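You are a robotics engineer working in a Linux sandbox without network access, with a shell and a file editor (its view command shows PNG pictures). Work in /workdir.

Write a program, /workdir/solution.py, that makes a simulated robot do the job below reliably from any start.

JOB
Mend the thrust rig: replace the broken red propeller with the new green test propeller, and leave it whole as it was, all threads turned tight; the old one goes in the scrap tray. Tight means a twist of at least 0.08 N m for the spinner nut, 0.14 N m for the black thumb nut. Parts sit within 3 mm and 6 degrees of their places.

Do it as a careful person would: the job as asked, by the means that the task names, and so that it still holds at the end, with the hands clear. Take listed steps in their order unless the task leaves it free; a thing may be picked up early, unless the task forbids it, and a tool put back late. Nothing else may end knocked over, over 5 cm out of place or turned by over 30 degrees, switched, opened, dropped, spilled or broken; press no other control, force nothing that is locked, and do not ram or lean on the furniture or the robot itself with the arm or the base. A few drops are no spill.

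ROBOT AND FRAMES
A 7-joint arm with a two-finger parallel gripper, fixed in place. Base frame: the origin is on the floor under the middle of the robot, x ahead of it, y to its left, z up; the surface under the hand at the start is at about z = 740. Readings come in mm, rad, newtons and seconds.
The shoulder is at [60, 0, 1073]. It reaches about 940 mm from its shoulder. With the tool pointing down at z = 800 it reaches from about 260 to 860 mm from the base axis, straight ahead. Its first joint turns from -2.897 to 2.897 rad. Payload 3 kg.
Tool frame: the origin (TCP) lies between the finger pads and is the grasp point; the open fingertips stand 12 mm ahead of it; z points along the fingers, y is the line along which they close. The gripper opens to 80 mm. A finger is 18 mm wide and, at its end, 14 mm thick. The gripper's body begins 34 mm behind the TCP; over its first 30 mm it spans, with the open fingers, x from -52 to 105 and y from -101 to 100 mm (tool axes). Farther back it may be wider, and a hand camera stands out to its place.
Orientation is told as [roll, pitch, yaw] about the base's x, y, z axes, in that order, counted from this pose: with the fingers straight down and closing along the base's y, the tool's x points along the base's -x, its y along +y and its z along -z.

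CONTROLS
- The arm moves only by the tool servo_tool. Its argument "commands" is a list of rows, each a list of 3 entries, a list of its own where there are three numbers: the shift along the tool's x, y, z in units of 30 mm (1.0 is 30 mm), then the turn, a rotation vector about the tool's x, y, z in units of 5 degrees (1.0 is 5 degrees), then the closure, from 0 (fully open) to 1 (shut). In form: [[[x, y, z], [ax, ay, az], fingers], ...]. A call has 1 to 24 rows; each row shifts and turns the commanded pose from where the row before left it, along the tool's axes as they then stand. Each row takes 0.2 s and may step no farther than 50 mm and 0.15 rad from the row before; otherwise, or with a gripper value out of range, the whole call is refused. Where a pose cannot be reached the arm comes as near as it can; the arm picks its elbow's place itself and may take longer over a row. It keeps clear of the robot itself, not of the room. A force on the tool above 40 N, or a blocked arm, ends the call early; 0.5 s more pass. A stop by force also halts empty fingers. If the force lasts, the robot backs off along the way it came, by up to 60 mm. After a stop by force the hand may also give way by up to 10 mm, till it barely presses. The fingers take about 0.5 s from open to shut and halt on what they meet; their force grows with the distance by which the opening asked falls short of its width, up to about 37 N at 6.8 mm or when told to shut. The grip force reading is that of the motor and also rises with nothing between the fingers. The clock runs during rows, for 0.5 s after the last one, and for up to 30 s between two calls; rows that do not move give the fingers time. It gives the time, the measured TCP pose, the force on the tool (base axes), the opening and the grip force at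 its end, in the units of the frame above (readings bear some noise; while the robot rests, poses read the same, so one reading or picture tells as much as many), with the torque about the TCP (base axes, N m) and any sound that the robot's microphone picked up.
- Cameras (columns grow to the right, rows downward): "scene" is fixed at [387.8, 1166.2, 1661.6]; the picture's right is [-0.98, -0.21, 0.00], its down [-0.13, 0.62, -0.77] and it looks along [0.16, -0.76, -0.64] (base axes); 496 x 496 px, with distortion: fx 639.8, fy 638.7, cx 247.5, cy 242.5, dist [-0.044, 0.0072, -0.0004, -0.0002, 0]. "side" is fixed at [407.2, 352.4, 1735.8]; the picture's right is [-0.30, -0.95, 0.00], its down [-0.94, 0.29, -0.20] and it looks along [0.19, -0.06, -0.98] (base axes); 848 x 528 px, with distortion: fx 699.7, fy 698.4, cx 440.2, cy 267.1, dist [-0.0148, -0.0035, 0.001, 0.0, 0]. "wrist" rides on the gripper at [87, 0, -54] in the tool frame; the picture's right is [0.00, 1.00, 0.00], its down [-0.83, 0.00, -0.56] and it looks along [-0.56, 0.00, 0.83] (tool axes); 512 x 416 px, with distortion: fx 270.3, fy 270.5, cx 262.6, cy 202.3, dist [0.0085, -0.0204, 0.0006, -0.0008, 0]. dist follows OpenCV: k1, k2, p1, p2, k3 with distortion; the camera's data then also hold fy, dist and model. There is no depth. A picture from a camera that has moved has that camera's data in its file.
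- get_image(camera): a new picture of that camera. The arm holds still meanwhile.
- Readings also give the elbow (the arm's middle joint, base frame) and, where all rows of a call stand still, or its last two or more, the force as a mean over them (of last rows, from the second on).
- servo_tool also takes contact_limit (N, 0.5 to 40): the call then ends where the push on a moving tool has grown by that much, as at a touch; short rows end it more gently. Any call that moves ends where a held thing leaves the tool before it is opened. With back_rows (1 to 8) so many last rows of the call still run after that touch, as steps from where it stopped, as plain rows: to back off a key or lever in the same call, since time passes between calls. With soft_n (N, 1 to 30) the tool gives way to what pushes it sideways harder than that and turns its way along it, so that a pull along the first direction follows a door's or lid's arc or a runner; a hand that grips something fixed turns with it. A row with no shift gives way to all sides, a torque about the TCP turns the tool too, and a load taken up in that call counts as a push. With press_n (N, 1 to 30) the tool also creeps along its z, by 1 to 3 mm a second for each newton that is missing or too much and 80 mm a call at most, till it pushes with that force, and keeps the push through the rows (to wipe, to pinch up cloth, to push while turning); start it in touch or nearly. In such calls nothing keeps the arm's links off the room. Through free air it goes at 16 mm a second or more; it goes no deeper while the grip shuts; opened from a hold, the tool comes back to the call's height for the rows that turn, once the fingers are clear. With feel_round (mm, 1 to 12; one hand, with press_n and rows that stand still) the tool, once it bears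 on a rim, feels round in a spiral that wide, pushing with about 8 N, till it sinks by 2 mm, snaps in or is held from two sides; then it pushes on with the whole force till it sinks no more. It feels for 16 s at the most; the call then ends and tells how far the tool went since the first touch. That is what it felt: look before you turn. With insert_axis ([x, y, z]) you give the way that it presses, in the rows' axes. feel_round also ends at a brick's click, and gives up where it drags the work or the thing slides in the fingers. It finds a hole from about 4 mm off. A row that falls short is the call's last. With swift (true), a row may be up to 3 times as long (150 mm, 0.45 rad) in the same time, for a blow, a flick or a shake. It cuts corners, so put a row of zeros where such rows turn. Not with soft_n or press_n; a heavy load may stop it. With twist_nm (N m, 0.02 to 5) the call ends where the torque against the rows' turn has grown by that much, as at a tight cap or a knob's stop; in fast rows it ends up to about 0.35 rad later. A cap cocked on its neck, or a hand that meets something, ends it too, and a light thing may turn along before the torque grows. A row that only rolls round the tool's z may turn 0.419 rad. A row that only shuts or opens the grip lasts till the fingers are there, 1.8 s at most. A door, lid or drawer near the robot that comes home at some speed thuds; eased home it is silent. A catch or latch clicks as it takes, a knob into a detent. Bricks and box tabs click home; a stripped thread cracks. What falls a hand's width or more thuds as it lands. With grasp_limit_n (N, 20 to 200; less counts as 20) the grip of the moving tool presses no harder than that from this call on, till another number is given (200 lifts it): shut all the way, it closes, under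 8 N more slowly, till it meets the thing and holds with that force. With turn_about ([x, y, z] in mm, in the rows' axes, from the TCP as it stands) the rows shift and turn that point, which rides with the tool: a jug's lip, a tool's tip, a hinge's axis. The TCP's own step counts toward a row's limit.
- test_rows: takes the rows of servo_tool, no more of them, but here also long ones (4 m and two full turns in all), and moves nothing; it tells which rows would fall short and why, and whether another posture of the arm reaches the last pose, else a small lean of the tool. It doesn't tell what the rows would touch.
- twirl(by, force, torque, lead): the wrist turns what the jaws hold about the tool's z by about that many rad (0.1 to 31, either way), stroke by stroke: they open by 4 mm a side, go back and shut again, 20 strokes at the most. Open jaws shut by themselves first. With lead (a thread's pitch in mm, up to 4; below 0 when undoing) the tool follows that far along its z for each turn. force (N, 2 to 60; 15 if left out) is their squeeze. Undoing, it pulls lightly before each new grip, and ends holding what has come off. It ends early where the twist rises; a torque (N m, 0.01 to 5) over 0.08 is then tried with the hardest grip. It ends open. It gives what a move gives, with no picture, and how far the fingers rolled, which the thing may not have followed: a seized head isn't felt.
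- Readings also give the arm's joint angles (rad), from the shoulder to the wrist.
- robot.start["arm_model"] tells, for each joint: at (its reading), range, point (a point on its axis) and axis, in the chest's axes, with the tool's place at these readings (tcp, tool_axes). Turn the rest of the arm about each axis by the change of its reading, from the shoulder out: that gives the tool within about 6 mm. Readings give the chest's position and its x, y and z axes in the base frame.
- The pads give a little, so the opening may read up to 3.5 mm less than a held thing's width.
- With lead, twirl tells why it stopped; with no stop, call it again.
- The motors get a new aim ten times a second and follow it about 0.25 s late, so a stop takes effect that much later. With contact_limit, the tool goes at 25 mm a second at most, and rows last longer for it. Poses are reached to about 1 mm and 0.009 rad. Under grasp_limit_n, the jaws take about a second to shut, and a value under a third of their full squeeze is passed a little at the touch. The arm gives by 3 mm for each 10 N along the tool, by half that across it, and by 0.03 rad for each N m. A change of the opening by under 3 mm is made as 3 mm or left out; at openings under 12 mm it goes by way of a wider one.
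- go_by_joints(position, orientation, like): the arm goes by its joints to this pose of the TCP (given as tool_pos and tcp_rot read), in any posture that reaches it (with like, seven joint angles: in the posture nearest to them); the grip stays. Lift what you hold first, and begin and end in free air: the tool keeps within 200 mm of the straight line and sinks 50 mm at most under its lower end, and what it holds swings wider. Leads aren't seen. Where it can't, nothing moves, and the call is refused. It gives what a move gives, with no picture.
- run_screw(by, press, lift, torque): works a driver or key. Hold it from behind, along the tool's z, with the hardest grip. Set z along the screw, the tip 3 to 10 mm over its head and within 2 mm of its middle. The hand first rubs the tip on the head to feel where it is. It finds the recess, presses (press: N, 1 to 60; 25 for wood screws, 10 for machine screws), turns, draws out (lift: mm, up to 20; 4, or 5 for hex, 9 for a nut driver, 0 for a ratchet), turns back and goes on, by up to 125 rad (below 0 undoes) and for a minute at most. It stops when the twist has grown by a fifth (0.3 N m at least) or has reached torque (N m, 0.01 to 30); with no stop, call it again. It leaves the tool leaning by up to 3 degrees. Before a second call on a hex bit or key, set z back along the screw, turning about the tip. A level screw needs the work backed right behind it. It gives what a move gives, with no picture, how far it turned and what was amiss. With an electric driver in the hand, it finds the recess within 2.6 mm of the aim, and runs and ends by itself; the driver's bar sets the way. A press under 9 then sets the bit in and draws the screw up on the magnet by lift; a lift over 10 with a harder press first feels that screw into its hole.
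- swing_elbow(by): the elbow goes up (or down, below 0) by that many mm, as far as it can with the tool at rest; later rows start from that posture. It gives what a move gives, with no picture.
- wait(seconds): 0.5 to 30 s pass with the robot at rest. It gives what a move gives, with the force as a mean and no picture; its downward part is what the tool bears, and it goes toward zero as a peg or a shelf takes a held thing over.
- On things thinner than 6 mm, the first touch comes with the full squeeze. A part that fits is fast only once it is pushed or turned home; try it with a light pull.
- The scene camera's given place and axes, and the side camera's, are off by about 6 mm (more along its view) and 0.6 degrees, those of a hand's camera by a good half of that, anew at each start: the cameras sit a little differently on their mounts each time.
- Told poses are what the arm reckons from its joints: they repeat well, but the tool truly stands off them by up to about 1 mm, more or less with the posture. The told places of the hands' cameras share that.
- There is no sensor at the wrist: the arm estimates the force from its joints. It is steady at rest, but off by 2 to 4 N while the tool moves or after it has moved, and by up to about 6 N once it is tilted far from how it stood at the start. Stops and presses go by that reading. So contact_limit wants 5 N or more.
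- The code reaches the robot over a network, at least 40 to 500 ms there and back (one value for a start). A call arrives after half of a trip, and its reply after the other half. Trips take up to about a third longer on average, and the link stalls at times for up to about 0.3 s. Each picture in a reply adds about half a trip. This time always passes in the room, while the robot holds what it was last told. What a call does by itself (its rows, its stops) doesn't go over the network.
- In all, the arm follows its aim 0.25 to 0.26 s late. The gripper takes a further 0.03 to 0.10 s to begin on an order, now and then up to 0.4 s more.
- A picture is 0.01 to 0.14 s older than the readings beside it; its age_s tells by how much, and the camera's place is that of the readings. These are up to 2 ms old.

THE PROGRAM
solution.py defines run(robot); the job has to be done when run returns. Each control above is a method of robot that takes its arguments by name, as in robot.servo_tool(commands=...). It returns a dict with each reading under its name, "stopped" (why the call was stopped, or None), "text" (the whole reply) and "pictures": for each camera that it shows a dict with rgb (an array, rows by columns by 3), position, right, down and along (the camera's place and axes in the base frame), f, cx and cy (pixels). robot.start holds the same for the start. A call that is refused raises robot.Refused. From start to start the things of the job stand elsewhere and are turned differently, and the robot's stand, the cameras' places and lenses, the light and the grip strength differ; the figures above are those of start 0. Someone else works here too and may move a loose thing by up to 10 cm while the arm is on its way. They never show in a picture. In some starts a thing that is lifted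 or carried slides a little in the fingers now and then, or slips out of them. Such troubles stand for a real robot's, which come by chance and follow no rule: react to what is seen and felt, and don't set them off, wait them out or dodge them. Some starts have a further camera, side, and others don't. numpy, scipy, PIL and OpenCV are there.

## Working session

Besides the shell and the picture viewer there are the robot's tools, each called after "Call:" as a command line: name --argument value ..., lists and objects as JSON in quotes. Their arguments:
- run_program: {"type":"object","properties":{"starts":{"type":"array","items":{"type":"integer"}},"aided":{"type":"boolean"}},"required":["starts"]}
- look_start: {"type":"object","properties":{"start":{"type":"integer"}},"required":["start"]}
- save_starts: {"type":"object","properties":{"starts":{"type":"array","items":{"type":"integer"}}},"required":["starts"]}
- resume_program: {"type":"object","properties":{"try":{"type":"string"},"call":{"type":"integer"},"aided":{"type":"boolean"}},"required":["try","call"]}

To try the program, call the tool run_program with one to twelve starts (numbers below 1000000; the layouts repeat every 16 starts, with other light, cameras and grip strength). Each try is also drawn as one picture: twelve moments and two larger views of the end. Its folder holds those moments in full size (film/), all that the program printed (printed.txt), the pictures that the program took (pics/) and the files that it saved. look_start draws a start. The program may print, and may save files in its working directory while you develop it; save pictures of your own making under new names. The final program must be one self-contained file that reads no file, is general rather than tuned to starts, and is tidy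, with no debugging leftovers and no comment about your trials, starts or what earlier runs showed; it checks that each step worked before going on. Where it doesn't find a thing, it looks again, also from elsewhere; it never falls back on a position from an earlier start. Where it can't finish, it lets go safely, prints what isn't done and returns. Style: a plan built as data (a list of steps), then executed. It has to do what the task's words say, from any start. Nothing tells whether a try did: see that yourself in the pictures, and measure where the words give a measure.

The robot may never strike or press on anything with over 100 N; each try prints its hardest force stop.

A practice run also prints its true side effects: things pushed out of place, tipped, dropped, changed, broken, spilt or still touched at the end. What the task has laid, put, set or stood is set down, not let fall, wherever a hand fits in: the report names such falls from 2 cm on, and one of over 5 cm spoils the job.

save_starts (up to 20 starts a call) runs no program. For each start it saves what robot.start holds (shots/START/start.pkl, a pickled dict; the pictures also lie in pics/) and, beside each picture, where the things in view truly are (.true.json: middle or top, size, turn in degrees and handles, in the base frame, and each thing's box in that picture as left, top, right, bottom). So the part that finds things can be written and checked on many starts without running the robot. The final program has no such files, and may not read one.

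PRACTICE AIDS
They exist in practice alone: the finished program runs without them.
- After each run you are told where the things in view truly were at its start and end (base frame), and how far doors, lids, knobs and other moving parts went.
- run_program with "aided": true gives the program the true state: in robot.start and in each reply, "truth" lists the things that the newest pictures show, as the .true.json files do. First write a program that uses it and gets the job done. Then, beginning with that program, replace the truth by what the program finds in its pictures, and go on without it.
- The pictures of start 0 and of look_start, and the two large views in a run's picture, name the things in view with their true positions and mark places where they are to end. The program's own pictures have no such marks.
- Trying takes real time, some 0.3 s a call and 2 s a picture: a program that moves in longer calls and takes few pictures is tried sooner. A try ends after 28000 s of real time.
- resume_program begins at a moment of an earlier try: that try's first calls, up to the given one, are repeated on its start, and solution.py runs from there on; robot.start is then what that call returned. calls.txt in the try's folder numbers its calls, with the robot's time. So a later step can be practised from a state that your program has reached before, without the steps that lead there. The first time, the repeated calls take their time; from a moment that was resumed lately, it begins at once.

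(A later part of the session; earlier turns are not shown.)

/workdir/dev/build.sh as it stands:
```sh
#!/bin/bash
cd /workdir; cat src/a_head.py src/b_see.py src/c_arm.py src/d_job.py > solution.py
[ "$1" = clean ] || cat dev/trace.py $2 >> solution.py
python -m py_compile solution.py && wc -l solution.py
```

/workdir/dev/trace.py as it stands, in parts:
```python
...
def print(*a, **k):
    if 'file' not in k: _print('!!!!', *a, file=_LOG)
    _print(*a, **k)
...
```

```bash
cd /workdir; ls runs/057_start509 runs/057_start509/film; ls runs/057_start509/pics | wc -l; ls runs/057_start509/pics | head -8; head -3 runs/057_start511/calls.txt; ls runs/057_start511/pics/*.png | xargs -n1 basename | tr '\n' ' '
```

```text
runs/057_start509:
calls.txt
film
film.png
pics
printed.txt
solution.py

runs/057_start509/film:
00_0s.png
01_50s.png
02_88s.png
03_148s.png
04_242s.png
05_377s.png
06_518s.png
07_719s.png
08_888s.png
09_1095s.png
10_1285s.png
11_1541s.png
138
000_scene.json
000_scene.png
000_side.json
000_side.png
000_wrist.json
000_wrist.png
002_side.json
002_side.png
1 1.1 s servo_tool
2 1.2 s get_image
3 5.7 s servo_tool
000_scene.png 000_side.png 000_wrist.png 002_side.png 008_wrist.png 011_wrist.png 014_wrist.png 016_wrist.png 018_wrist.png 021_wrist.png 037_wrist.png 040_wrist.png 041_side.png 043_wrist.png 044_side.png 047_wrist.png 051_wrist.png 053_wrist.png 056_wrist.png 059_wrist.png 131_wrist.png 134_wrist.png 199_wrist.png 201_wrist.png 219_wrist.png 222_wrist.png 224_wrist.png 226_wrist.png 286_wrist.png 288_wrist.png 305_wrist.png 310_wrist.png 311_wrist.png 313_wrist.png 316_wrist.png 319_wrist.png 322_wrist.png 378_wrist.png 381_wrist.png 383_wrist.png 386_wrist.png 389_wrist.png 479_wrist.png 482_wrist.png 582_wrist.png 585_wrist.png 596_wrist.png 606_wrist.png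 609_wrist.png 611_wrist.png 613_wrist.png 616_wrist.png 706_wrist.png 709_wrist.png 800_wrist.png 
```

View /workdir/runs/057_start509/film.png

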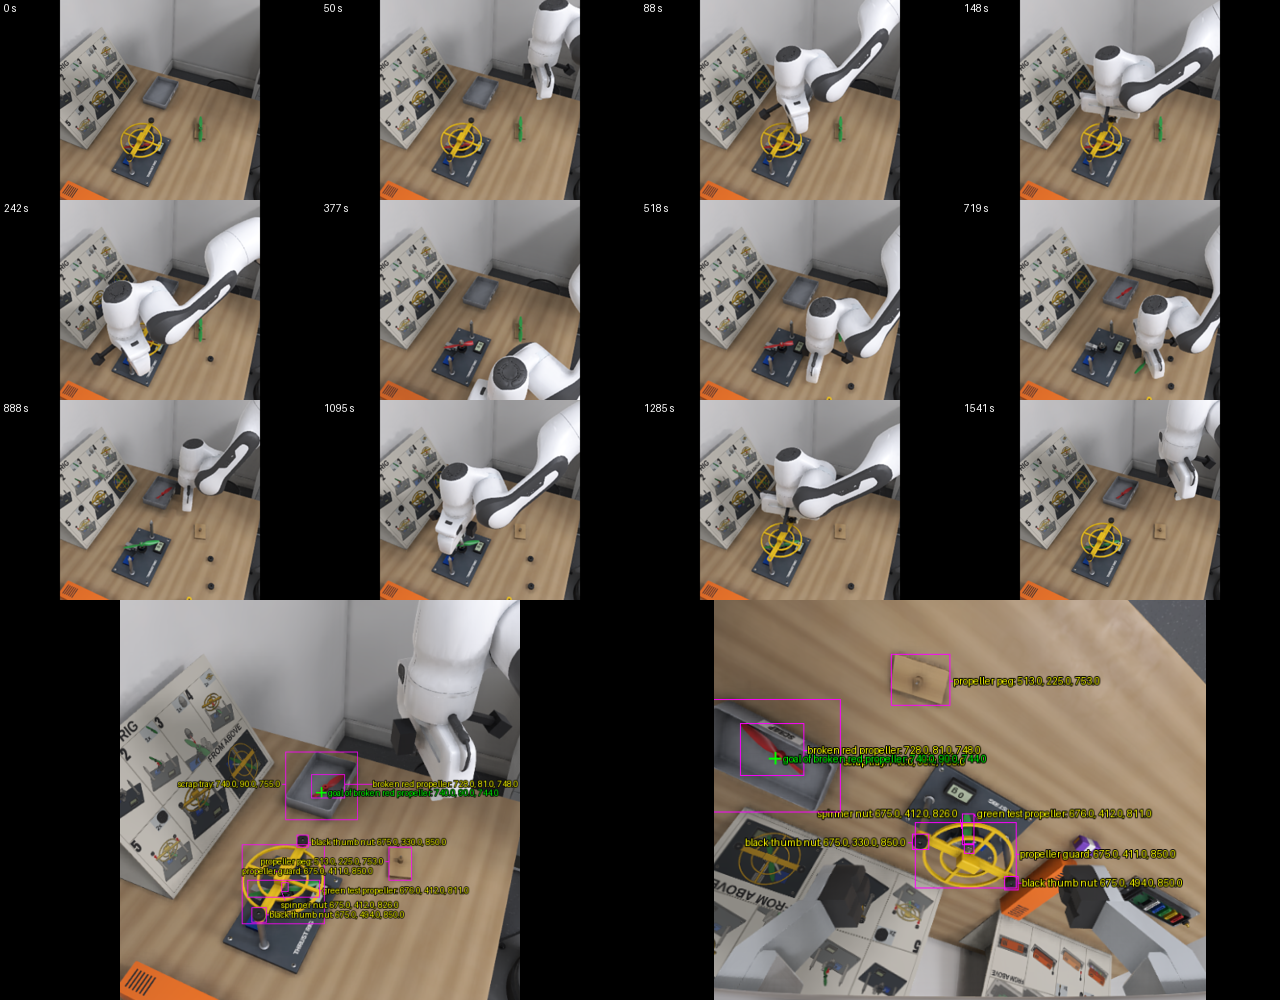

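```bash
cd /workdir && tail -2 runs/057_start509/calls.txt && cat > dev/x17.py <<'EOF'
def run(robot):
    seen = {}
    for reply in (robot.start, robot.get_image(camera='wrist'), robot.get_image(camera='scene')):
        for t in reply.get('truth') or []:
            if 'centre' in t: seen[t['name'], tuple(t['centre'])] = t.get('tilt')
    print({k: v for k, v in seen.items() if 'leaflet' not in k[0]})
EOF
cp dev/x17.py solution.py
```

```text
718 1539.3 s go_by_joints
719 1540.9 s servo_tool
```

Call:
resume_program --try "057_start509" --call 719 --aided true

```text
start 509: the program ran to its end; ended at 1542 s after 2 calls; force stops 0; side effects: none; picture: runs/058_start509/film.png
truly, at the start (base frame, mm): green test propeller middle [513.0, 225.0, 762.0], turned -74.0 degrees; propeller guard middle [675.0, 412.0, 850.0], turned -90.0 degrees; spinner nut middle [675.0, 412.0, 826.0], turned -90.0 degrees; black thumb nut middle [675.0, 330.0, 850.0], turned -90.0 degrees; black thumb nut middle [675.0, 494.0, 850.0], turned -90.0 degrees; broken red propeller middle [684.0, 418.0, 811.0], turned -145.0 degrees; scrap tray top [740.0, 90.0, 744.0], turned -90.0 degrees
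truly, at the end (base frame, mm): green test propeller middle [676.0, 412.0, 811.0], turned -144.0 degrees; propeller guard middle [675.0, 411.0, 850.0], turned -90.0 degrees; spinner nut middle [675.0, 412.0, 826.0], turned -116.0 degrees; black thumb nut middle [675.0, 330.0, 850.0], turned 172.0 degrees; black thumb nut middle [675.0, 494.0, 850.0], turned -154.0 degrees; broken red propeller middle [728.0, 81.0, 748.0], turned 69.0 degrees; scrap tray top [740.0, 90.0, 744.0], turned -90.0 degrees; propeller peg middle [513.0, 225.0, 753.0], turned -74.0 degrees; scrap tray middle [740.0, 90.0, 755.0], turned -90.0 degrees
{('green test propeller', (676.0, 412.0, 811.0)): 0, ('propeller guard', (675.0, 411.0, 850.0)): 0, ('spinner nut', (675.0, 412.0, 826.0)): 0, ('black thumb nut', (675.0, 330.0, 850.0)): 0, ('black thumb nut', (675.0, 494.0, 850.0)): 0, ('broken red propeller', (728.0, 81.0, 748.0)): 0, ('propeller peg', (513.0, 225.0, 753.0)): 0, ('scrap tray', (740.0, 90.0, 755.0)): 0}
```

```bash
cd /workdir && dev/build.sh clean && md5sum solution.py
```

```text
1857 solution.py
89fda01ad352633a6a88a5aef9d40166  solution.py
```

```bash
cd /workdir && sed -n 340,440p runs/057_start511/calls.txt | awk '{printf "%s:%s%s ", $1, $2, ($4=="get_image"?"(img)":"")}'; echo; ls runs/057_start502/pics/*.png | xargs -n1 basename | tail -14| tr '\n' ' '; echo; grep -n get_image runs/057_start502/calls.txt | tail -10 | tr '\n' ';'; grep -n get_image runs/057_start511/calls.txt | tail -20 | tr '\n' ';'
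```

```text
340:669.0 341:669.2(img) 342:670.8 343:672.9 344:674.3 345:676.8 346:678.7 347:680.5 348:681.6 349:683.0 350:688.6 351:690.1 352:691.3 353:692.8 354:694.2 355:697.2 356:698.6 357:699.4 358:701.3 359:703.2 360:704.0 361:705.5 362:709.7 363:711.2 364:712.6 365:714.1 366:717.5 367:718.5 368:719.4 369:721.2 370:723.1 371:723.9 372:725.4 373:729.6 374:731.1 375:734.2 376:735.2 377:736.1 378:737.9 379:739.9 380:740.7 381:742.2 382:746.5 383:747.9 384:749.4 385:752.5 386:753.6 387:754.4 388:756.3 389:758.2 390:759.0 391:760.5 392:764.8 393:766.2 394:767.7 395:769.2 396:770.6 397:774.0 398:775.0 399:775.9 400:777.7 401:779.6 402:780.4 403:781.9 404:786.2 405:787.7 406:789.1 407:790.6 408:792.1 409:795.3 410:796.6 411:797.5 412:799.3 413:801.2 414:802.1 415:803.5 416:805.2 417:810.8 418:813.0 419:814.3 420:818.7 421:819.8 422:820.6 423:821.9 424:824.4 425:826.7 426:828.9 427:829.1(img) 428:832.7 429:837.2 430:837.3(img) 431:838.9 432:841.0 433:842.4 434:843.9 435:846.1 436:848.2 437:850.0 438:851.1 439:852.5 440:858.3 
358_wrist.png 466_wrist.png 470_wrist.png 480_wrist.png 494_wrist.png 500_wrist.png 502_wrist.png 504_wrist.png 507_wrist.png 590_wrist.png 596_wrist.png 670_wrist.png 673_wrist.png 795_wrist.png 
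440:440 874.2 s get_image;446:446 882.2 s get_image;448:448 884.6 s get_image;450:450 887.6 s get_image;453:453 893.7 s get_image;533:533 1056.7 s get_image;539:539 1068.3 s get_image;611:611 1184.2 s get_image;614:614 1191.5 s get_image;732:732 1414.2 s get_image;275:275 560.2 s get_image;278:278 564.0 s get_image;331:331 652.4 s get_image;334:334 655.7 s get_image;336:336 658.2 s get_image;338:338 661.0 s get_image;341:341 669.2 s get_image;427:427 829.1 s get_image;430:430 837.3 s get_image;526:526 1030.0 s get_image;529:529 1036.6 s get_image;540:540 1058.2 s get_image;549:549 1076.3 s get_image;552:552 1079.7 s get_image;554:554 1082.2 s get_image;556:556 1084.8 s get_image;559:559 1092.2 s get_image;646:646 1266.8 s get_image;649:649 1276.3 s get_image;738:738 1452.3 s get_image;
```

```bash
cd /workdir && cat > dev/x17.py <<'EOF'
def run(robot):
    reply = robot.get_image(camera='wrist')
    print(robot.start['tool_pos'], robot.start['tcp_rot'], robot.start['opening'], robot.start['force'])
    print([(t['name'], t['centre'], t['yaw'], t.get('tilt')) for t in reply.get('truth') or [] if 'centre' in t and 'leaflet' not in t['name']])
EOF
cp dev/x17.py solution.py
```

```text
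(no output)
```

Call:
resume_program --try "057_start511" --call 357 --aided true

```text
start 511: the program ran to its end; ended at 700 s after 1 calls; force stops 0; side effects: ts spinner is still touched; picture: runs/059_start511/film.png
truly, at the start (base frame, mm): green test propeller middle [500.0, 397.0, 762.0], turned -36.0 degrees; propeller guard middle [363.0, 663.0, 850.0], turned -45.0 degrees; spinner nut middle [363.0, 663.0, 826.0], turned -45.0 degrees; black thumb nut middle [421.0, 605.0, 850.0], turned -45.0 degrees; black thumb nut middle [305.0, 721.0, 850.0], turned -45.0 degrees; broken red propeller middle [365.0, 674.0, 811.0], turned -100.0 degrees; scrap tray top [636.0, 481.0, 744.0], turned -45.0 degrees
truly, at the end (base frame, mm): green test propeller middle [363.0, 662.0, 811.0], turned -100.0 degrees; propeller guard middle [90.0, 633.0, 751.0], turned -45.0 degrees; spinner nut middle [362.0, 660.0, 833.0], turned 61.0 degrees; black thumb nut middle [325.0, 453.0, 746.0], turned -132.0 degrees; black thumb nut middle [233.0, 444.0, 746.0], turned -132.0 degrees; broken red propeller middle [621.0, 481.0, 748.0], turned -44.0 degrees; scrap tray top [636.0, 481.0, 744.0], turned -45.0 degrees; timer cover middle [252.0, 877.0, 758.0], turned 45.0 degrees; timer battery middle [148.0, 771.0, 751.0], turned -37.0 degrees; thrust rig leaflet middle [588.0, 803.0, 873.0], turned -52.0 degrees; propeller peg middle [500.0, 397.0, 753.0], turned -36.0 degrees; scrap tray middle [636.0, 481.0, 755.0], turned -45.0 degrees; yellow receiver card middle [116.0, 1032.0, 763.0], turned -45.0 degrees
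[360.5, 662.8, 833.6] [0.0, 0.009, 1.592] 14.6 [1.5, 1.2, 0.1]
[('green test propeller', [363.0, 662.0, 811.0], -100.0, 0), ('propeller guard', [90.0, 633.0, 751.0], -45.0, 0), ('spinner nut', [362.0, 660.0, 833.0], 61.0, 12), ('black thumb nut', [325.0, 453.0, 746.0], -132.0, 0), ('black thumb nut', [233.0, 444.0, 746.0], -132.0, 0), ('broken red propeller', [621.0, 481.0, 748.0], -44.0, 0), ('timer cover', [252.0, 877.0, 758.0], 45.0, 0), ('timer battery', [148.0, 771.0, 751.0], -37.0, 0), ('propeller peg', [500.0, 397.0, 753.0], -36.0, 0), ('scrap tray', [636.0, 481.0, 755.0], -45.0, 0), ('yellow receiver card', [116.0, 1032.0, 763.0], -45.0, 0)]
```

```bash
cd /workdir && dev/build.sh clean && md5sum solution.py; ls runs | tail -1; ls runs/059_start511/pics
```

```text
1857 solution.py
89fda01ad352633a6a88a5aef9d40166  solution.py
059_start511
408_wrist.json
408_wrist.png
```

Call:
run_program --starts '[70001,81002,92003,103004,214005,325006,436007,547008,658009,769010,870011,981012]'

```text
start 70001: the program ran to its end; ended at 1351 s after 605 calls; force stops 0; side effects: none; picture: runs/060_start70001/film.png
truly, at the start (base frame, mm): green test propeller middle [681.0, 66.0, 762.0], turned -111.0 degrees; propeller guard middle [675.0, 412.0, 850.0], turned -90.0 degrees; spinner nut middle [675.0, 412.0, 826.0], turned -90.0 degrees; black thumb nut middle [675.0, 330.0, 850.0], turned -90.0 degrees; black thumb nut middle [675.0, 494.0, 850.0], turned -90.0 degrees; broken red propeller middle [684.0, 418.0, 811.0], turned -145.0 degrees; scrap tray top [579.0, 241.0, 744.0], turned -177.0 degrees; scrap tray middle [579.0, 241.0, 755.0], turned -177.0 degrees
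truly, at the end (base frame, mm): green test propeller middle [676.0, 412.0, 811.0], turned -144.0 degrees; propeller guard middle [676.0, 412.0, 850.0], turned -90.0 degrees; spinner nut middle [675.0, 412.0, 826.0], turned -26.0 degrees; black thumb nut middle [675.0, 330.0, 850.0], turned 171.0 degrees; black thumb nut middle [675.0, 494.0, 850.0], turned -159.0 degrees; broken red propeller middle [593.0, 232.0, 748.0], turned 179.0 degrees; scrap tray top [579.0, 241.0, 744.0], turned -177.0 degrees; scrap tray middle [579.0, 241.0, 755.0], turned -177.0 degrees; propeller peg middle [681.0, 66.0, 753.0], turned -111.0 degrees
The rig is mended.

start 81002: the program ran to its end; ended at 1344 s after 679 calls; force stops 0; side effects: none; picture: runs/060_start81002/film.png
truly, at the start (base frame, mm): green test propeller middle [334.0, 398.0, 762.0], turned -70.0 degrees; propeller guard middle [292.0, 663.0, 850.0], turned -45.0 degrees; spinner nut middle [292.0, 663.0, 826.0], turned -45.0 degrees; black thumb nut middle [350.0, 605.0, 850.0], turned -45.0 degrees; black thumb nut middle [234.0, 721.0, 850.0], turned -45.0 degrees; broken red propeller middle [294.0, 674.0, 811.0], turned -100.0 degrees; scrap tray top [566.0, 481.0, 744.0], turned -45.0 degrees; propeller peg middle [334.0, 398.0, 753.0], turned -70.0 degrees; scrap tray middle [566.0, 481.0, 755.0], turned -45.0 degrees
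truly, at the end (base frame, mm): green test propeller middle [292.0, 663.0, 811.0], turned -99.0 degrees; propeller guard middle [292.0, 663.0, 850.0], turned -45.0 degrees; spinner nut middle [292.0, 663.0, 826.0], turned 33.0 degrees; black thumb nut middle [350.0, 605.0, 850.0], turned -161.0 degrees; black thumb nut middle [234.0, 721.0, 850.0], turned -115.0 degrees; broken red propeller middle [566.0, 467.0, 748.0], turned 135.0 degrees; scrap tray top [566.0, 481.0, 744.0], turned -45.0 degrees; propeller peg middle [334.0, 398.0, 753.0], turned -70.0 degrees
take off the near thumb nut: stopped in row 24: the held thing left the tool; the commanded pose is now the measured one
The rig is mended.

start 92003: the program ran to its end; ended at 1495 s after 643 calls; force stops 0; side effects: none; picture: runs/060_start92003/film.png
truly, at the start (base frame, mm): green test propeller middle [508.0, 259.0, 762.0], turned -116.0 degrees; propeller guard middle [675.0, 462.0, 850.0], turned -90.0 degrees; spinner nut middle [675.0, 462.0, 826.0], turned -90.0 degrees; black thumb nut middle [675.0, 380.0, 850.0], turned -90.0 degrees; black thumb nut middle [675.0, 544.0, 850.0], turned -90.0 degrees; broken red propeller middle [684.0, 468.0, 811.0], turned -145.0 degrees; scrap tray top [740.0, 140.0, 744.0], turned -90.0 degrees; propeller peg middle [508.0, 259.0, 753.0], turned -116.0 degrees
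truly, at the end (base frame, mm): green test propeller middle [675.0, 462.0, 811.0], turned -145.0 degrees; propeller guard middle [675.0, 462.0, 850.0], turned -90.0 degrees; spinner nut middle [675.0, 462.0, 826.0], turned -57.0 degrees; black thumb nut middle [675.0, 380.0, 850.0], turned 178.0 degrees; black thumb nut middle [675.0, 544.0, 850.0], turned -63.0 degrees; broken red propeller middle [730.0, 152.0, 748.0], turned -92.0 degrees; scrap tray top [740.0, 140.0, 744.0], turned -90.0 degrees; propeller peg middle [508.0, 259.0, 753.0], turned -116.0 degrees; scrap tray middle [740.0, 140.0, 755.0], turned -90.0 degrees
take off the near thumb nut: stopped in row 17: the held thing left the tool; the commanded pose is now the measured one
put the guard on its posts: the jaws did not get the guard
The rig is mended.

start 103004: the program ran to its end; ended at 1251 s after 612 calls; force stops 0; side effects: none; picture: runs/060_start103004/film.png
truly, at the start (base frame, mm): green test propeller middle [573.0, 35.0, 762.0], turned -60.0 degrees; propeller guard middle [675.0, 362.0, 850.0], turned -90.0 degrees; spinner nut middle [675.0, 362.0, 826.0], turned -90.0 degrees; black thumb nut middle [675.0, 280.0, 850.0], turned -90.0 degrees; black thumb nut middle [675.0, 444.0, 850.0], turned -90.0 degrees; broken red propeller middle [684.0, 368.0, 811.0], turned -145.0 degrees; scrap tray top [740.0, 40.0, 744.0], turned -90.0 degrees
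truly, at the end (base frame, mm): green test propeller middle [676.0, 362.0, 811.0], turned 36.0 degrees; propeller guard middle [675.0, 362.0, 850.0], turned -90.0 degrees; spinner nut middle [675.0, 362.0, 826.0], turned -10.0 degrees; black thumb nut middle [675.0, 280.0, 850.0], turned 125.0 degrees; black thumb nut middle [675.0, 444.0, 850.0], turned 160.0 degrees; broken red propeller middle [731.0, 51.0, 748.0], turned -88.0 degrees; scrap tray top [740.0, 40.0, 744.0], turned -90.0 degrees; propeller peg middle [573.0, 35.0, 753.0], turned -60.0 degrees
The rig is mended.

start 214005: the program ran to its end; ended at 1241 s after 654 calls; force stops 0; side effects: none; picture: runs/060_start214005/film.png
truly, at the start (base frame, mm): green test propeller middle [651.0, 120.0, 762.0], turned -92.0 degrees; propeller guard middle [725.0, 412.0, 850.0], turned -90.0 degrees; spinner nut middle [725.0, 412.0, 826.0], turned -90.0 degrees; black thumb nut middle [725.0, 330.0, 850.0], turned -90.0 degrees; black thumb nut middle [725.0, 494.0, 850.0], turned -90.0 degrees; broken red propeller middle [734.0, 418.0, 811.0], turned -145.0 degrees; scrap tray top [790.0, 90.0, 744.0], turned -90.0 degrees
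truly, at the end (base frame, mm): green test propeller middle [725.0, 412.0, 811.0], turned -144.0 degrees; propeller guard middle [725.0, 412.0, 850.0], turned -90.0 degrees; spinner nut middle [725.0, 412.0, 826.0], turned -1.0 degrees; black thumb nut middle [725.0, 330.0, 850.0], turned -130.0 degrees; black thumb nut middle [725.0, 494.0, 850.0], turned -54.0 degrees; broken red propeller middle [779.0, 101.0, 748.0], turned -89.0 degrees; scrap tray top [790.0, 90.0, 744.0], turned -90.0 degrees; propeller peg middle [651.0, 120.0, 753.0], turned -92.0 degrees
put the guard on its posts: stopped in row 9: the held thing left the tool; the commanded pose is now the measured one
put the guard on its posts: stopped in row 8: the held thing left the tool; the commanded pose is now the measured one
The rig is mended.

start 325006: the program ran to its end; ended at 1184 s after 603 calls; force stops 0; side effects: none; picture: runs/060_start325006/film.png
truly, at the start (base frame, mm): green test propeller middle [627.0, 193.0, 762.0], turned -84.0 degrees; propeller guard middle [725.0, 412.0, 850.0], turned -90.0 degrees; spinner nut middle [725.0, 412.0, 826.0], turned -90.0 degrees; black thumb nut middle [725.0, 330.0, 850.0], turned -90.0 degrees; black thumb nut middle [725.0, 494.0, 850.0], turned -90.0 degrees; broken red propeller middle [734.0, 418.0, 811.0], turned -145.0 degrees; scrap tray top [782.0, 176.0, 744.0], turned 98.0 degrees
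truly, at the end (base frame, mm): green test propeller middle [725.0, 412.0, 811.0], turned -144.0 degrees; propeller guard middle [725.0, 412.0, 850.0], turned -90.0 degrees; spinner nut middle [725.0, 412.0, 826.0], turned -30.0 degrees; black thumb nut middle [725.0, 330.0, 850.0], turned 158.0 degrees; black thumb nut middle [725.0, 494.0, 850.0], turned -65.0 degrees; broken red propeller middle [771.0, 186.0, 748.0], turned -81.0 degrees; scrap tray top [782.0, 176.0, 744.0], turned 98.0 degrees; propeller peg middle [627.0, 193.0, 753.0], turned -84.0 degrees; scrap tray middle [782.0, 176.0, 755.0], turned 98.0 degrees
The rig is mended.

start 436007: the program ran to its end; ended at 1243 s after 594 calls; force stops 0; side effects: none; picture: runs/060_start436007/film.png
truly, at the start (base frame, mm): green test propeller middle [595.0, 191.0, 762.0], turned -122.0 degrees; propeller guard middle [675.0, 462.0, 850.0], turned -90.0 degrees; spinner nut middle [675.0, 462.0, 826.0], turned -90.0 degrees; black thumb nut middle [675.0, 380.0, 850.0], turned -90.0 degrees; black thumb nut middle [675.0, 544.0, 850.0], turned -90.0 degrees; broken red propeller middle [684.0, 468.0, 811.0], turned -145.0 degrees; scrap tray top [729.0, 216.0, 744.0], turned -102.0 degrees; propeller peg middle [595.0, 191.0, 753.0], turned -122.0 degrees; scrap tray middle [729.0, 216.0, 755.0], turned -102.0 degrees
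truly, at the end (base frame, mm): green test propeller middle [676.0, 462.0, 811.0], turned -144.0 degrees; propeller guard middle [676.0, 462.0, 850.0], turned -90.0 degrees; spinner nut middle [675.0, 462.0, 826.0], turned 15.0 degrees; black thumb nut middle [675.0, 380.0, 850.0], turned 149.0 degrees; black thumb nut middle [675.0, 544.0, 850.0], turned -65.0 degrees; broken red propeller middle [723.0, 230.0, 748.0], turned -101.0 degrees; scrap tray top [729.0, 216.0, 744.0], turned -102.0 degrees; propeller peg middle [595.0, 191.0, 753.0], turned -122.0 degrees; scrap tray middle [729.0, 216.0, 755.0], turned -102.0 degrees
The rig is mended.

start 547008: the program ran to its end; ended at 1520 s after 692 calls; force stops 0; side effects: none; picture: runs/060_start547008/film.png
truly, at the start (base frame, mm): green test propeller middle [540.0, 96.0, 762.0], turned -78.0 degrees; propeller guard middle [625.0, 412.0, 850.0], turned -90.0 degrees; spinner nut middle [625.0, 412.0, 826.0], turned -90.0 degrees; black thumb nut middle [625.0, 330.0, 850.0], turned -90.0 degrees; black thumb nut middle [625.0, 494.0, 850.0], turned -90.0 degrees; broken red propeller middle [634.0, 418.0, 811.0], turned -145.0 degrees; scrap tray top [686.0, 221.0, 744.0], turned 92.0 degrees; timer battery middle [550.0, 640.0, 751.0], turned -82.0 degrees; propeller peg middle [540.0, 96.0, 753.0], turned -78.0 degrees
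truly, at the end (base frame, mm): green test propeller middle [626.0, 412.0, 811.0], turned -145.0 degrees; propeller guard middle [626.0, 413.0, 850.0], turned -90.0 degrees; spinner nut middle [625.0, 412.0, 826.0], turned 8.0 degrees; black thumb nut middle [625.0, 330.0, 850.0], turned -141.0 degrees; black thumb nut middle [625.0, 494.0, 850.0], turned 115.0 degrees; broken red propeller middle [678.0, 232.0, 748.0], turned -88.0 degrees; scrap tray top [686.0, 221.0, 744.0], turned 92.0 degrees; propeller peg middle [540.0, 96.0, 753.0], turned -78.0 degrees; scrap tray middle [686.0, 221.0, 755.0], turned 92.0 degrees
take off the far thumb nut: stopped in row 14: the held thing left the tool; the commanded pose is now the measured one
The rig is mended.

start 658009: the program ran to its end; ended at 1268 s after 616 calls; force stops 0; side effects: none; picture: runs/060_start658009/film.png
truly, at the start (base frame, mm): green test propeller middle [499.0, 103.0, 762.0], turned -96.0 degrees; propeller guard middle [625.0, 362.0, 850.0], turned -90.0 degrees; spinner nut middle [625.0, 362.0, 826.0], turned -90.0 degrees; black thumb nut middle [625.0, 280.0, 850.0], turned -90.0 degrees; black thumb nut middle [625.0, 444.0, 850.0], turned -90.0 degrees; broken red propeller middle [634.0, 368.0, 811.0], turned -145.0 degrees; scrap tray top [690.0, 40.0, 744.0], turned -90.0 degrees; timer battery middle [550.0, 590.0, 751.0], turned -82.0 degrees
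truly, at the end (base frame, mm): green test propeller middle [625.0, 362.0, 811.0], turned -144.0 degrees; propeller guard middle [626.0, 361.0, 850.0], turned -90.0 degrees; spinner nut middle [625.0, 362.0, 826.0], turned 10.0 degrees; black thumb nut middle [625.0, 280.0, 850.0], turned 153.0 degrees; black thumb nut middle [625.0, 444.0, 850.0], turned -174.0 degrees; broken red propeller middle [681.0, 32.0, 748.0], turned 88.0 degrees; scrap tray top [690.0, 40.0, 744.0], turned -90.0 degrees; propeller peg middle [499.0, 103.0, 753.0], turned -96.0 degrees
The rig is mended.

start 769010: the program ran to its end; ended at 1315 s after 693 calls; force stops 0; side effects: none; picture: runs/060_start769010/film.png
truly, at the start (base frame, mm): green test propeller middle [630.0, 231.0, 762.0], turned -81.0 degrees; propeller guard middle [725.0, 412.0, 850.0], turned -90.0 degrees; spinner nut middle [725.0, 412.0, 826.0], turned -90.0 degrees; black thumb nut middle [725.0, 330.0, 850.0], turned -90.0 degrees; black thumb nut middle [725.0, 494.0, 850.0], turned -90.0 degrees; broken red propeller middle [734.0, 418.0, 811.0], turned -145.0 degrees; scrap tray top [790.0, 90.0, 744.0], turned -90.0 degrees
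truly, at the end (base frame, mm): green test propeller middle [725.0, 412.0, 811.0], turned -144.0 degrees; propeller guard middle [726.0, 412.0, 850.0], turned -90.0 degrees; spinner nut middle [725.0, 412.0, 826.0], turned -44.0 degrees; black thumb nut middle [725.0, 330.0, 850.0], turned 130.0 degrees; black thumb nut middle [725.0, 494.0, 850.0], turned -43.0 degrees; broken red propeller middle [782.0, 79.0, 748.0], turned 91.0 degrees; scrap tray top [790.0, 90.0, 744.0], turned -90.0 degrees; propeller peg middle [630.0, 231.0, 753.0], turned -81.0 degrees
put the red propeller in the scrap tray: stopped in row 21: the held thing left the tool; the commanded pose is now the measured one
put the guard on its posts: the guard slipped from the fingers
The rig is mended.

start 870011: the program ran to its end; ended at 1139 s after 602 calls; force stops 0; side effects: none; picture: runs/060_start870011/film.png
truly, at the start (base frame, mm): green test propeller middle [522.0, 187.0, 762.0], turned -116.0 degrees; propeller guard middle [625.0, 412.0, 850.0], turned -90.0 degrees; spinner nut middle [625.0, 412.0, 826.0], turned -90.0 degrees; black thumb nut middle [625.0, 330.0, 850.0], turned -90.0 degrees; black thumb nut middle [625.0, 494.0, 850.0], turned -90.0 degrees; broken red propeller middle [634.0, 418.0, 811.0], turned -145.0 degrees; scrap tray top [690.0, 90.0, 744.0], turned -90.0 degrees; propeller peg middle [522.0, 187.0, 753.0], turned -116.0 degrees
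truly, at the end (base frame, mm): green test propeller middle [625.0, 412.0, 811.0], turned -144.0 degrees; propeller guard middle [625.0, 412.0, 850.0], turned -90.0 degrees; spinner nut middle [625.0, 412.0, 826.0], turned 25.0 degrees; black thumb nut middle [625.0, 330.0, 850.0], turned 154.0 degrees; black thumb nut middle [625.0, 494.0, 850.0], turned -172.0 degrees; broken red propeller middle [683.0, 101.0, 748.0], turned -93.0 degrees; scrap tray top [690.0, 90.0, 744.0], turned -90.0 degrees; propeller peg middle [522.0, 187.0, 753.0], turned -116.0 degrees; scrap tray middle [690.0, 90.0, 755.0], turned -90.0 degrees
The rig is mended.

start 981012: the program ran to its end; ended at 1133 s after 594 calls; force stops 0; side effects: none; picture: runs/060_start981012/film.png
truly, at the start (base frame, mm): green test propeller middle [528.0, 253.0, 762.0], turned -72.0 degrees; propeller guard middle [675.0, 462.0, 850.0], turned -90.0 degrees; spinner nut middle [675.0, 462.0, 826.0], turned -90.0 degrees; black thumb nut middle [675.0, 380.0, 850.0], turned -90.0 degrees; black thumb nut middle [675.0, 544.0, 850.0], turned -90.0 degrees; broken red propeller middle [684.0, 468.0, 811.0], turned -145.0 degrees; scrap tray top [740.0, 140.0, 744.0], turned -90.0 degrees; scrap tray middle [740.0, 140.0, 755.0], turned -90.0 degrees; propeller peg middle [528.0, 253.0, 753.0], turned -72.0 degrees
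truly, at the end (base frame, mm): green test propeller middle [676.0, 461.0, 811.0], turned -144.0 degrees; propeller guard middle [676.0, 461.0, 850.0], turned -90.0 degrees; spinner nut middle [675.0, 462.0, 826.0], turned -21.0 degrees; black thumb nut middle [675.0, 380.0, 850.0], turned 170.0 degrees; black thumb nut middle [675.0, 544.0, 850.0], turned -51.0 degrees; broken red propeller middle [730.0, 130.0, 748.0], turned 88.0 degrees; scrap tray top [740.0, 140.0, 744.0], turned -90.0 degrees; propeller peg middle [528.0, 253.0, 753.0], turned -72.0 degrees; scrap tray middle [740.0, 140.0, 755.0], turned -90.0 degrees
The rig is mended.
```

```bash
cd /workdir; cp solution.py keep/final_89fda01a.py; md5sum solution.py runs/057_start501/solution.py runs/060_start981012/solution.py; cat runs/057_*/printed.txt runs/060_*/printed.txt | grep -c "left the tool\|slipped from"; grep -l "left the tool\|slipped from" runs/057_*/printed.txt runs/060_*/printed.txt | wc -l; python - <<'EOF'
import cv2, glob, numpy as np
ims = []
for d in sorted(glob.glob('runs/060_start*')):
    im = cv2.imread(sorted(glob.glob(d + '/film/11_*.png'))[0]); im = cv2.resize(im, (390, 390), interpolation=cv2.INTER_AREA)
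    cv2.putText(im, d[14:], (5, 18), 0, 0.6, (0, 0, 255), 2); ims.append(im)
cv2.imwrite('view/ends.png', np.vstack([np.hstack(ims[i:i + 4]) for i in (0, 4, 8)]))
EOF
```

```text
89fda01ad352633a6a88a5aef9d40166  solution.py
89fda01ad352633a6a88a5aef9d40166  runs/057_start501/solution.py
89fda01ad352633a6a88a5aef9d40166  runs/060_start981012/solution.py
13
10
```

View /workdir/view/ends.png

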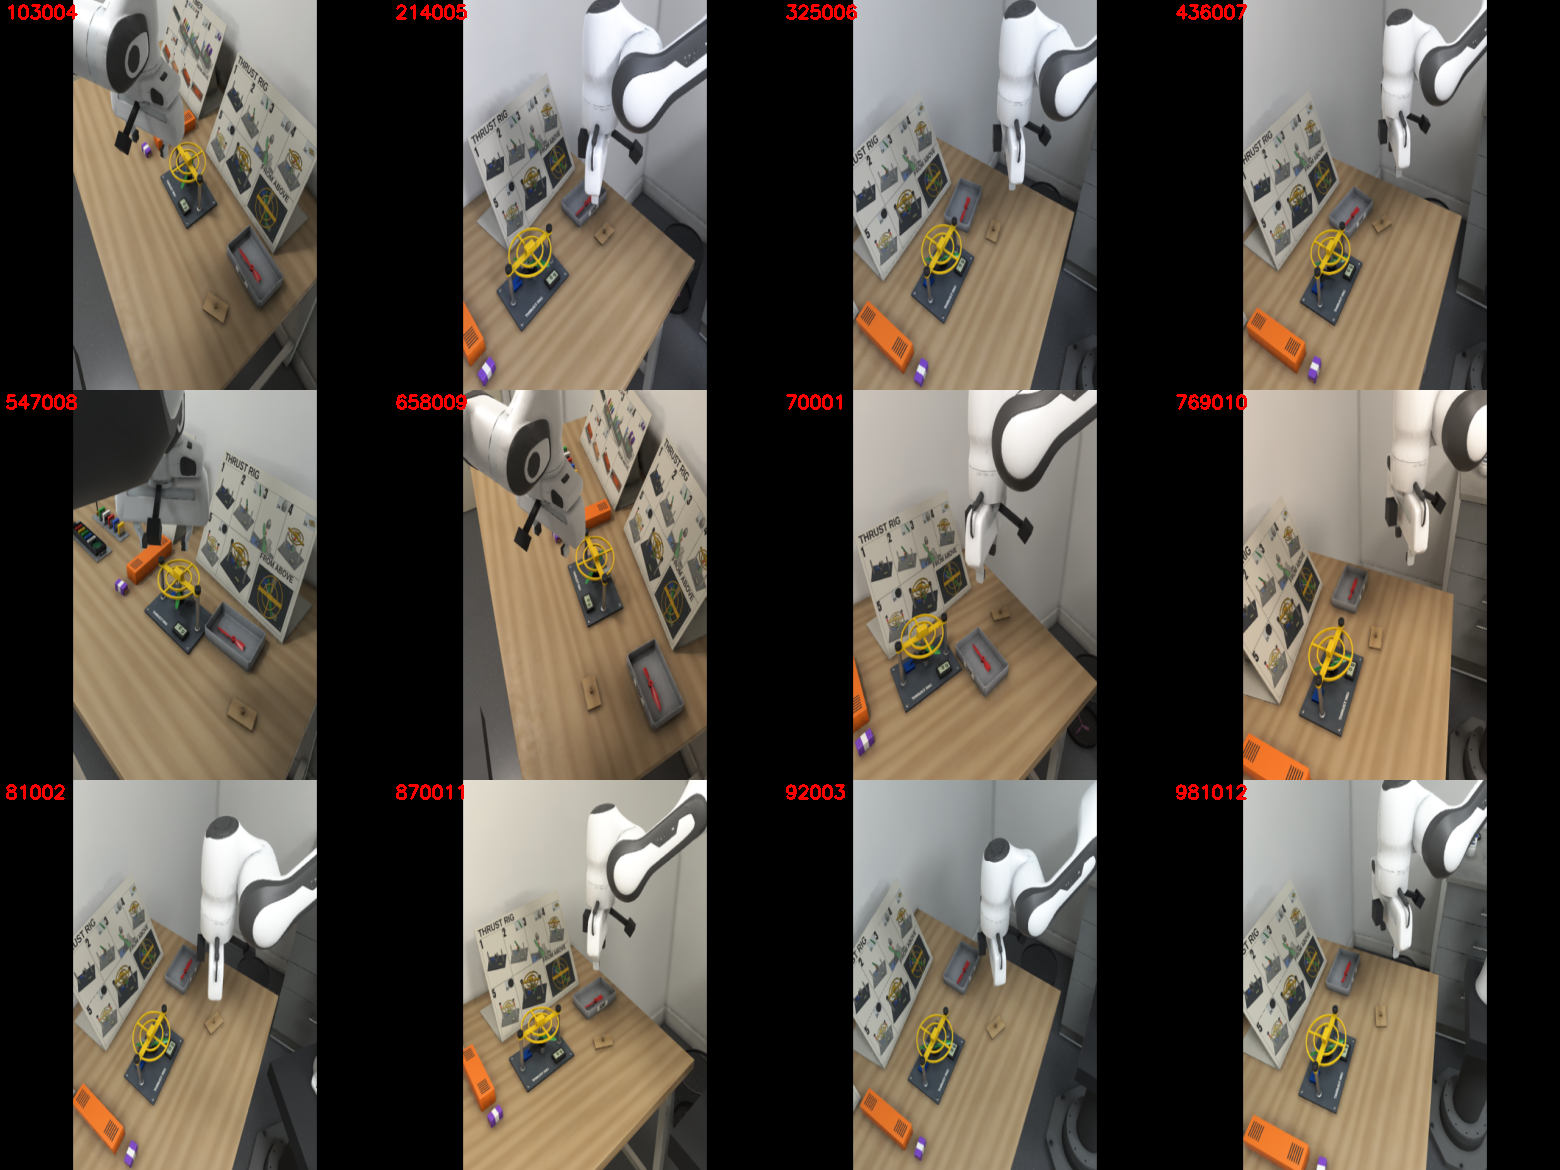

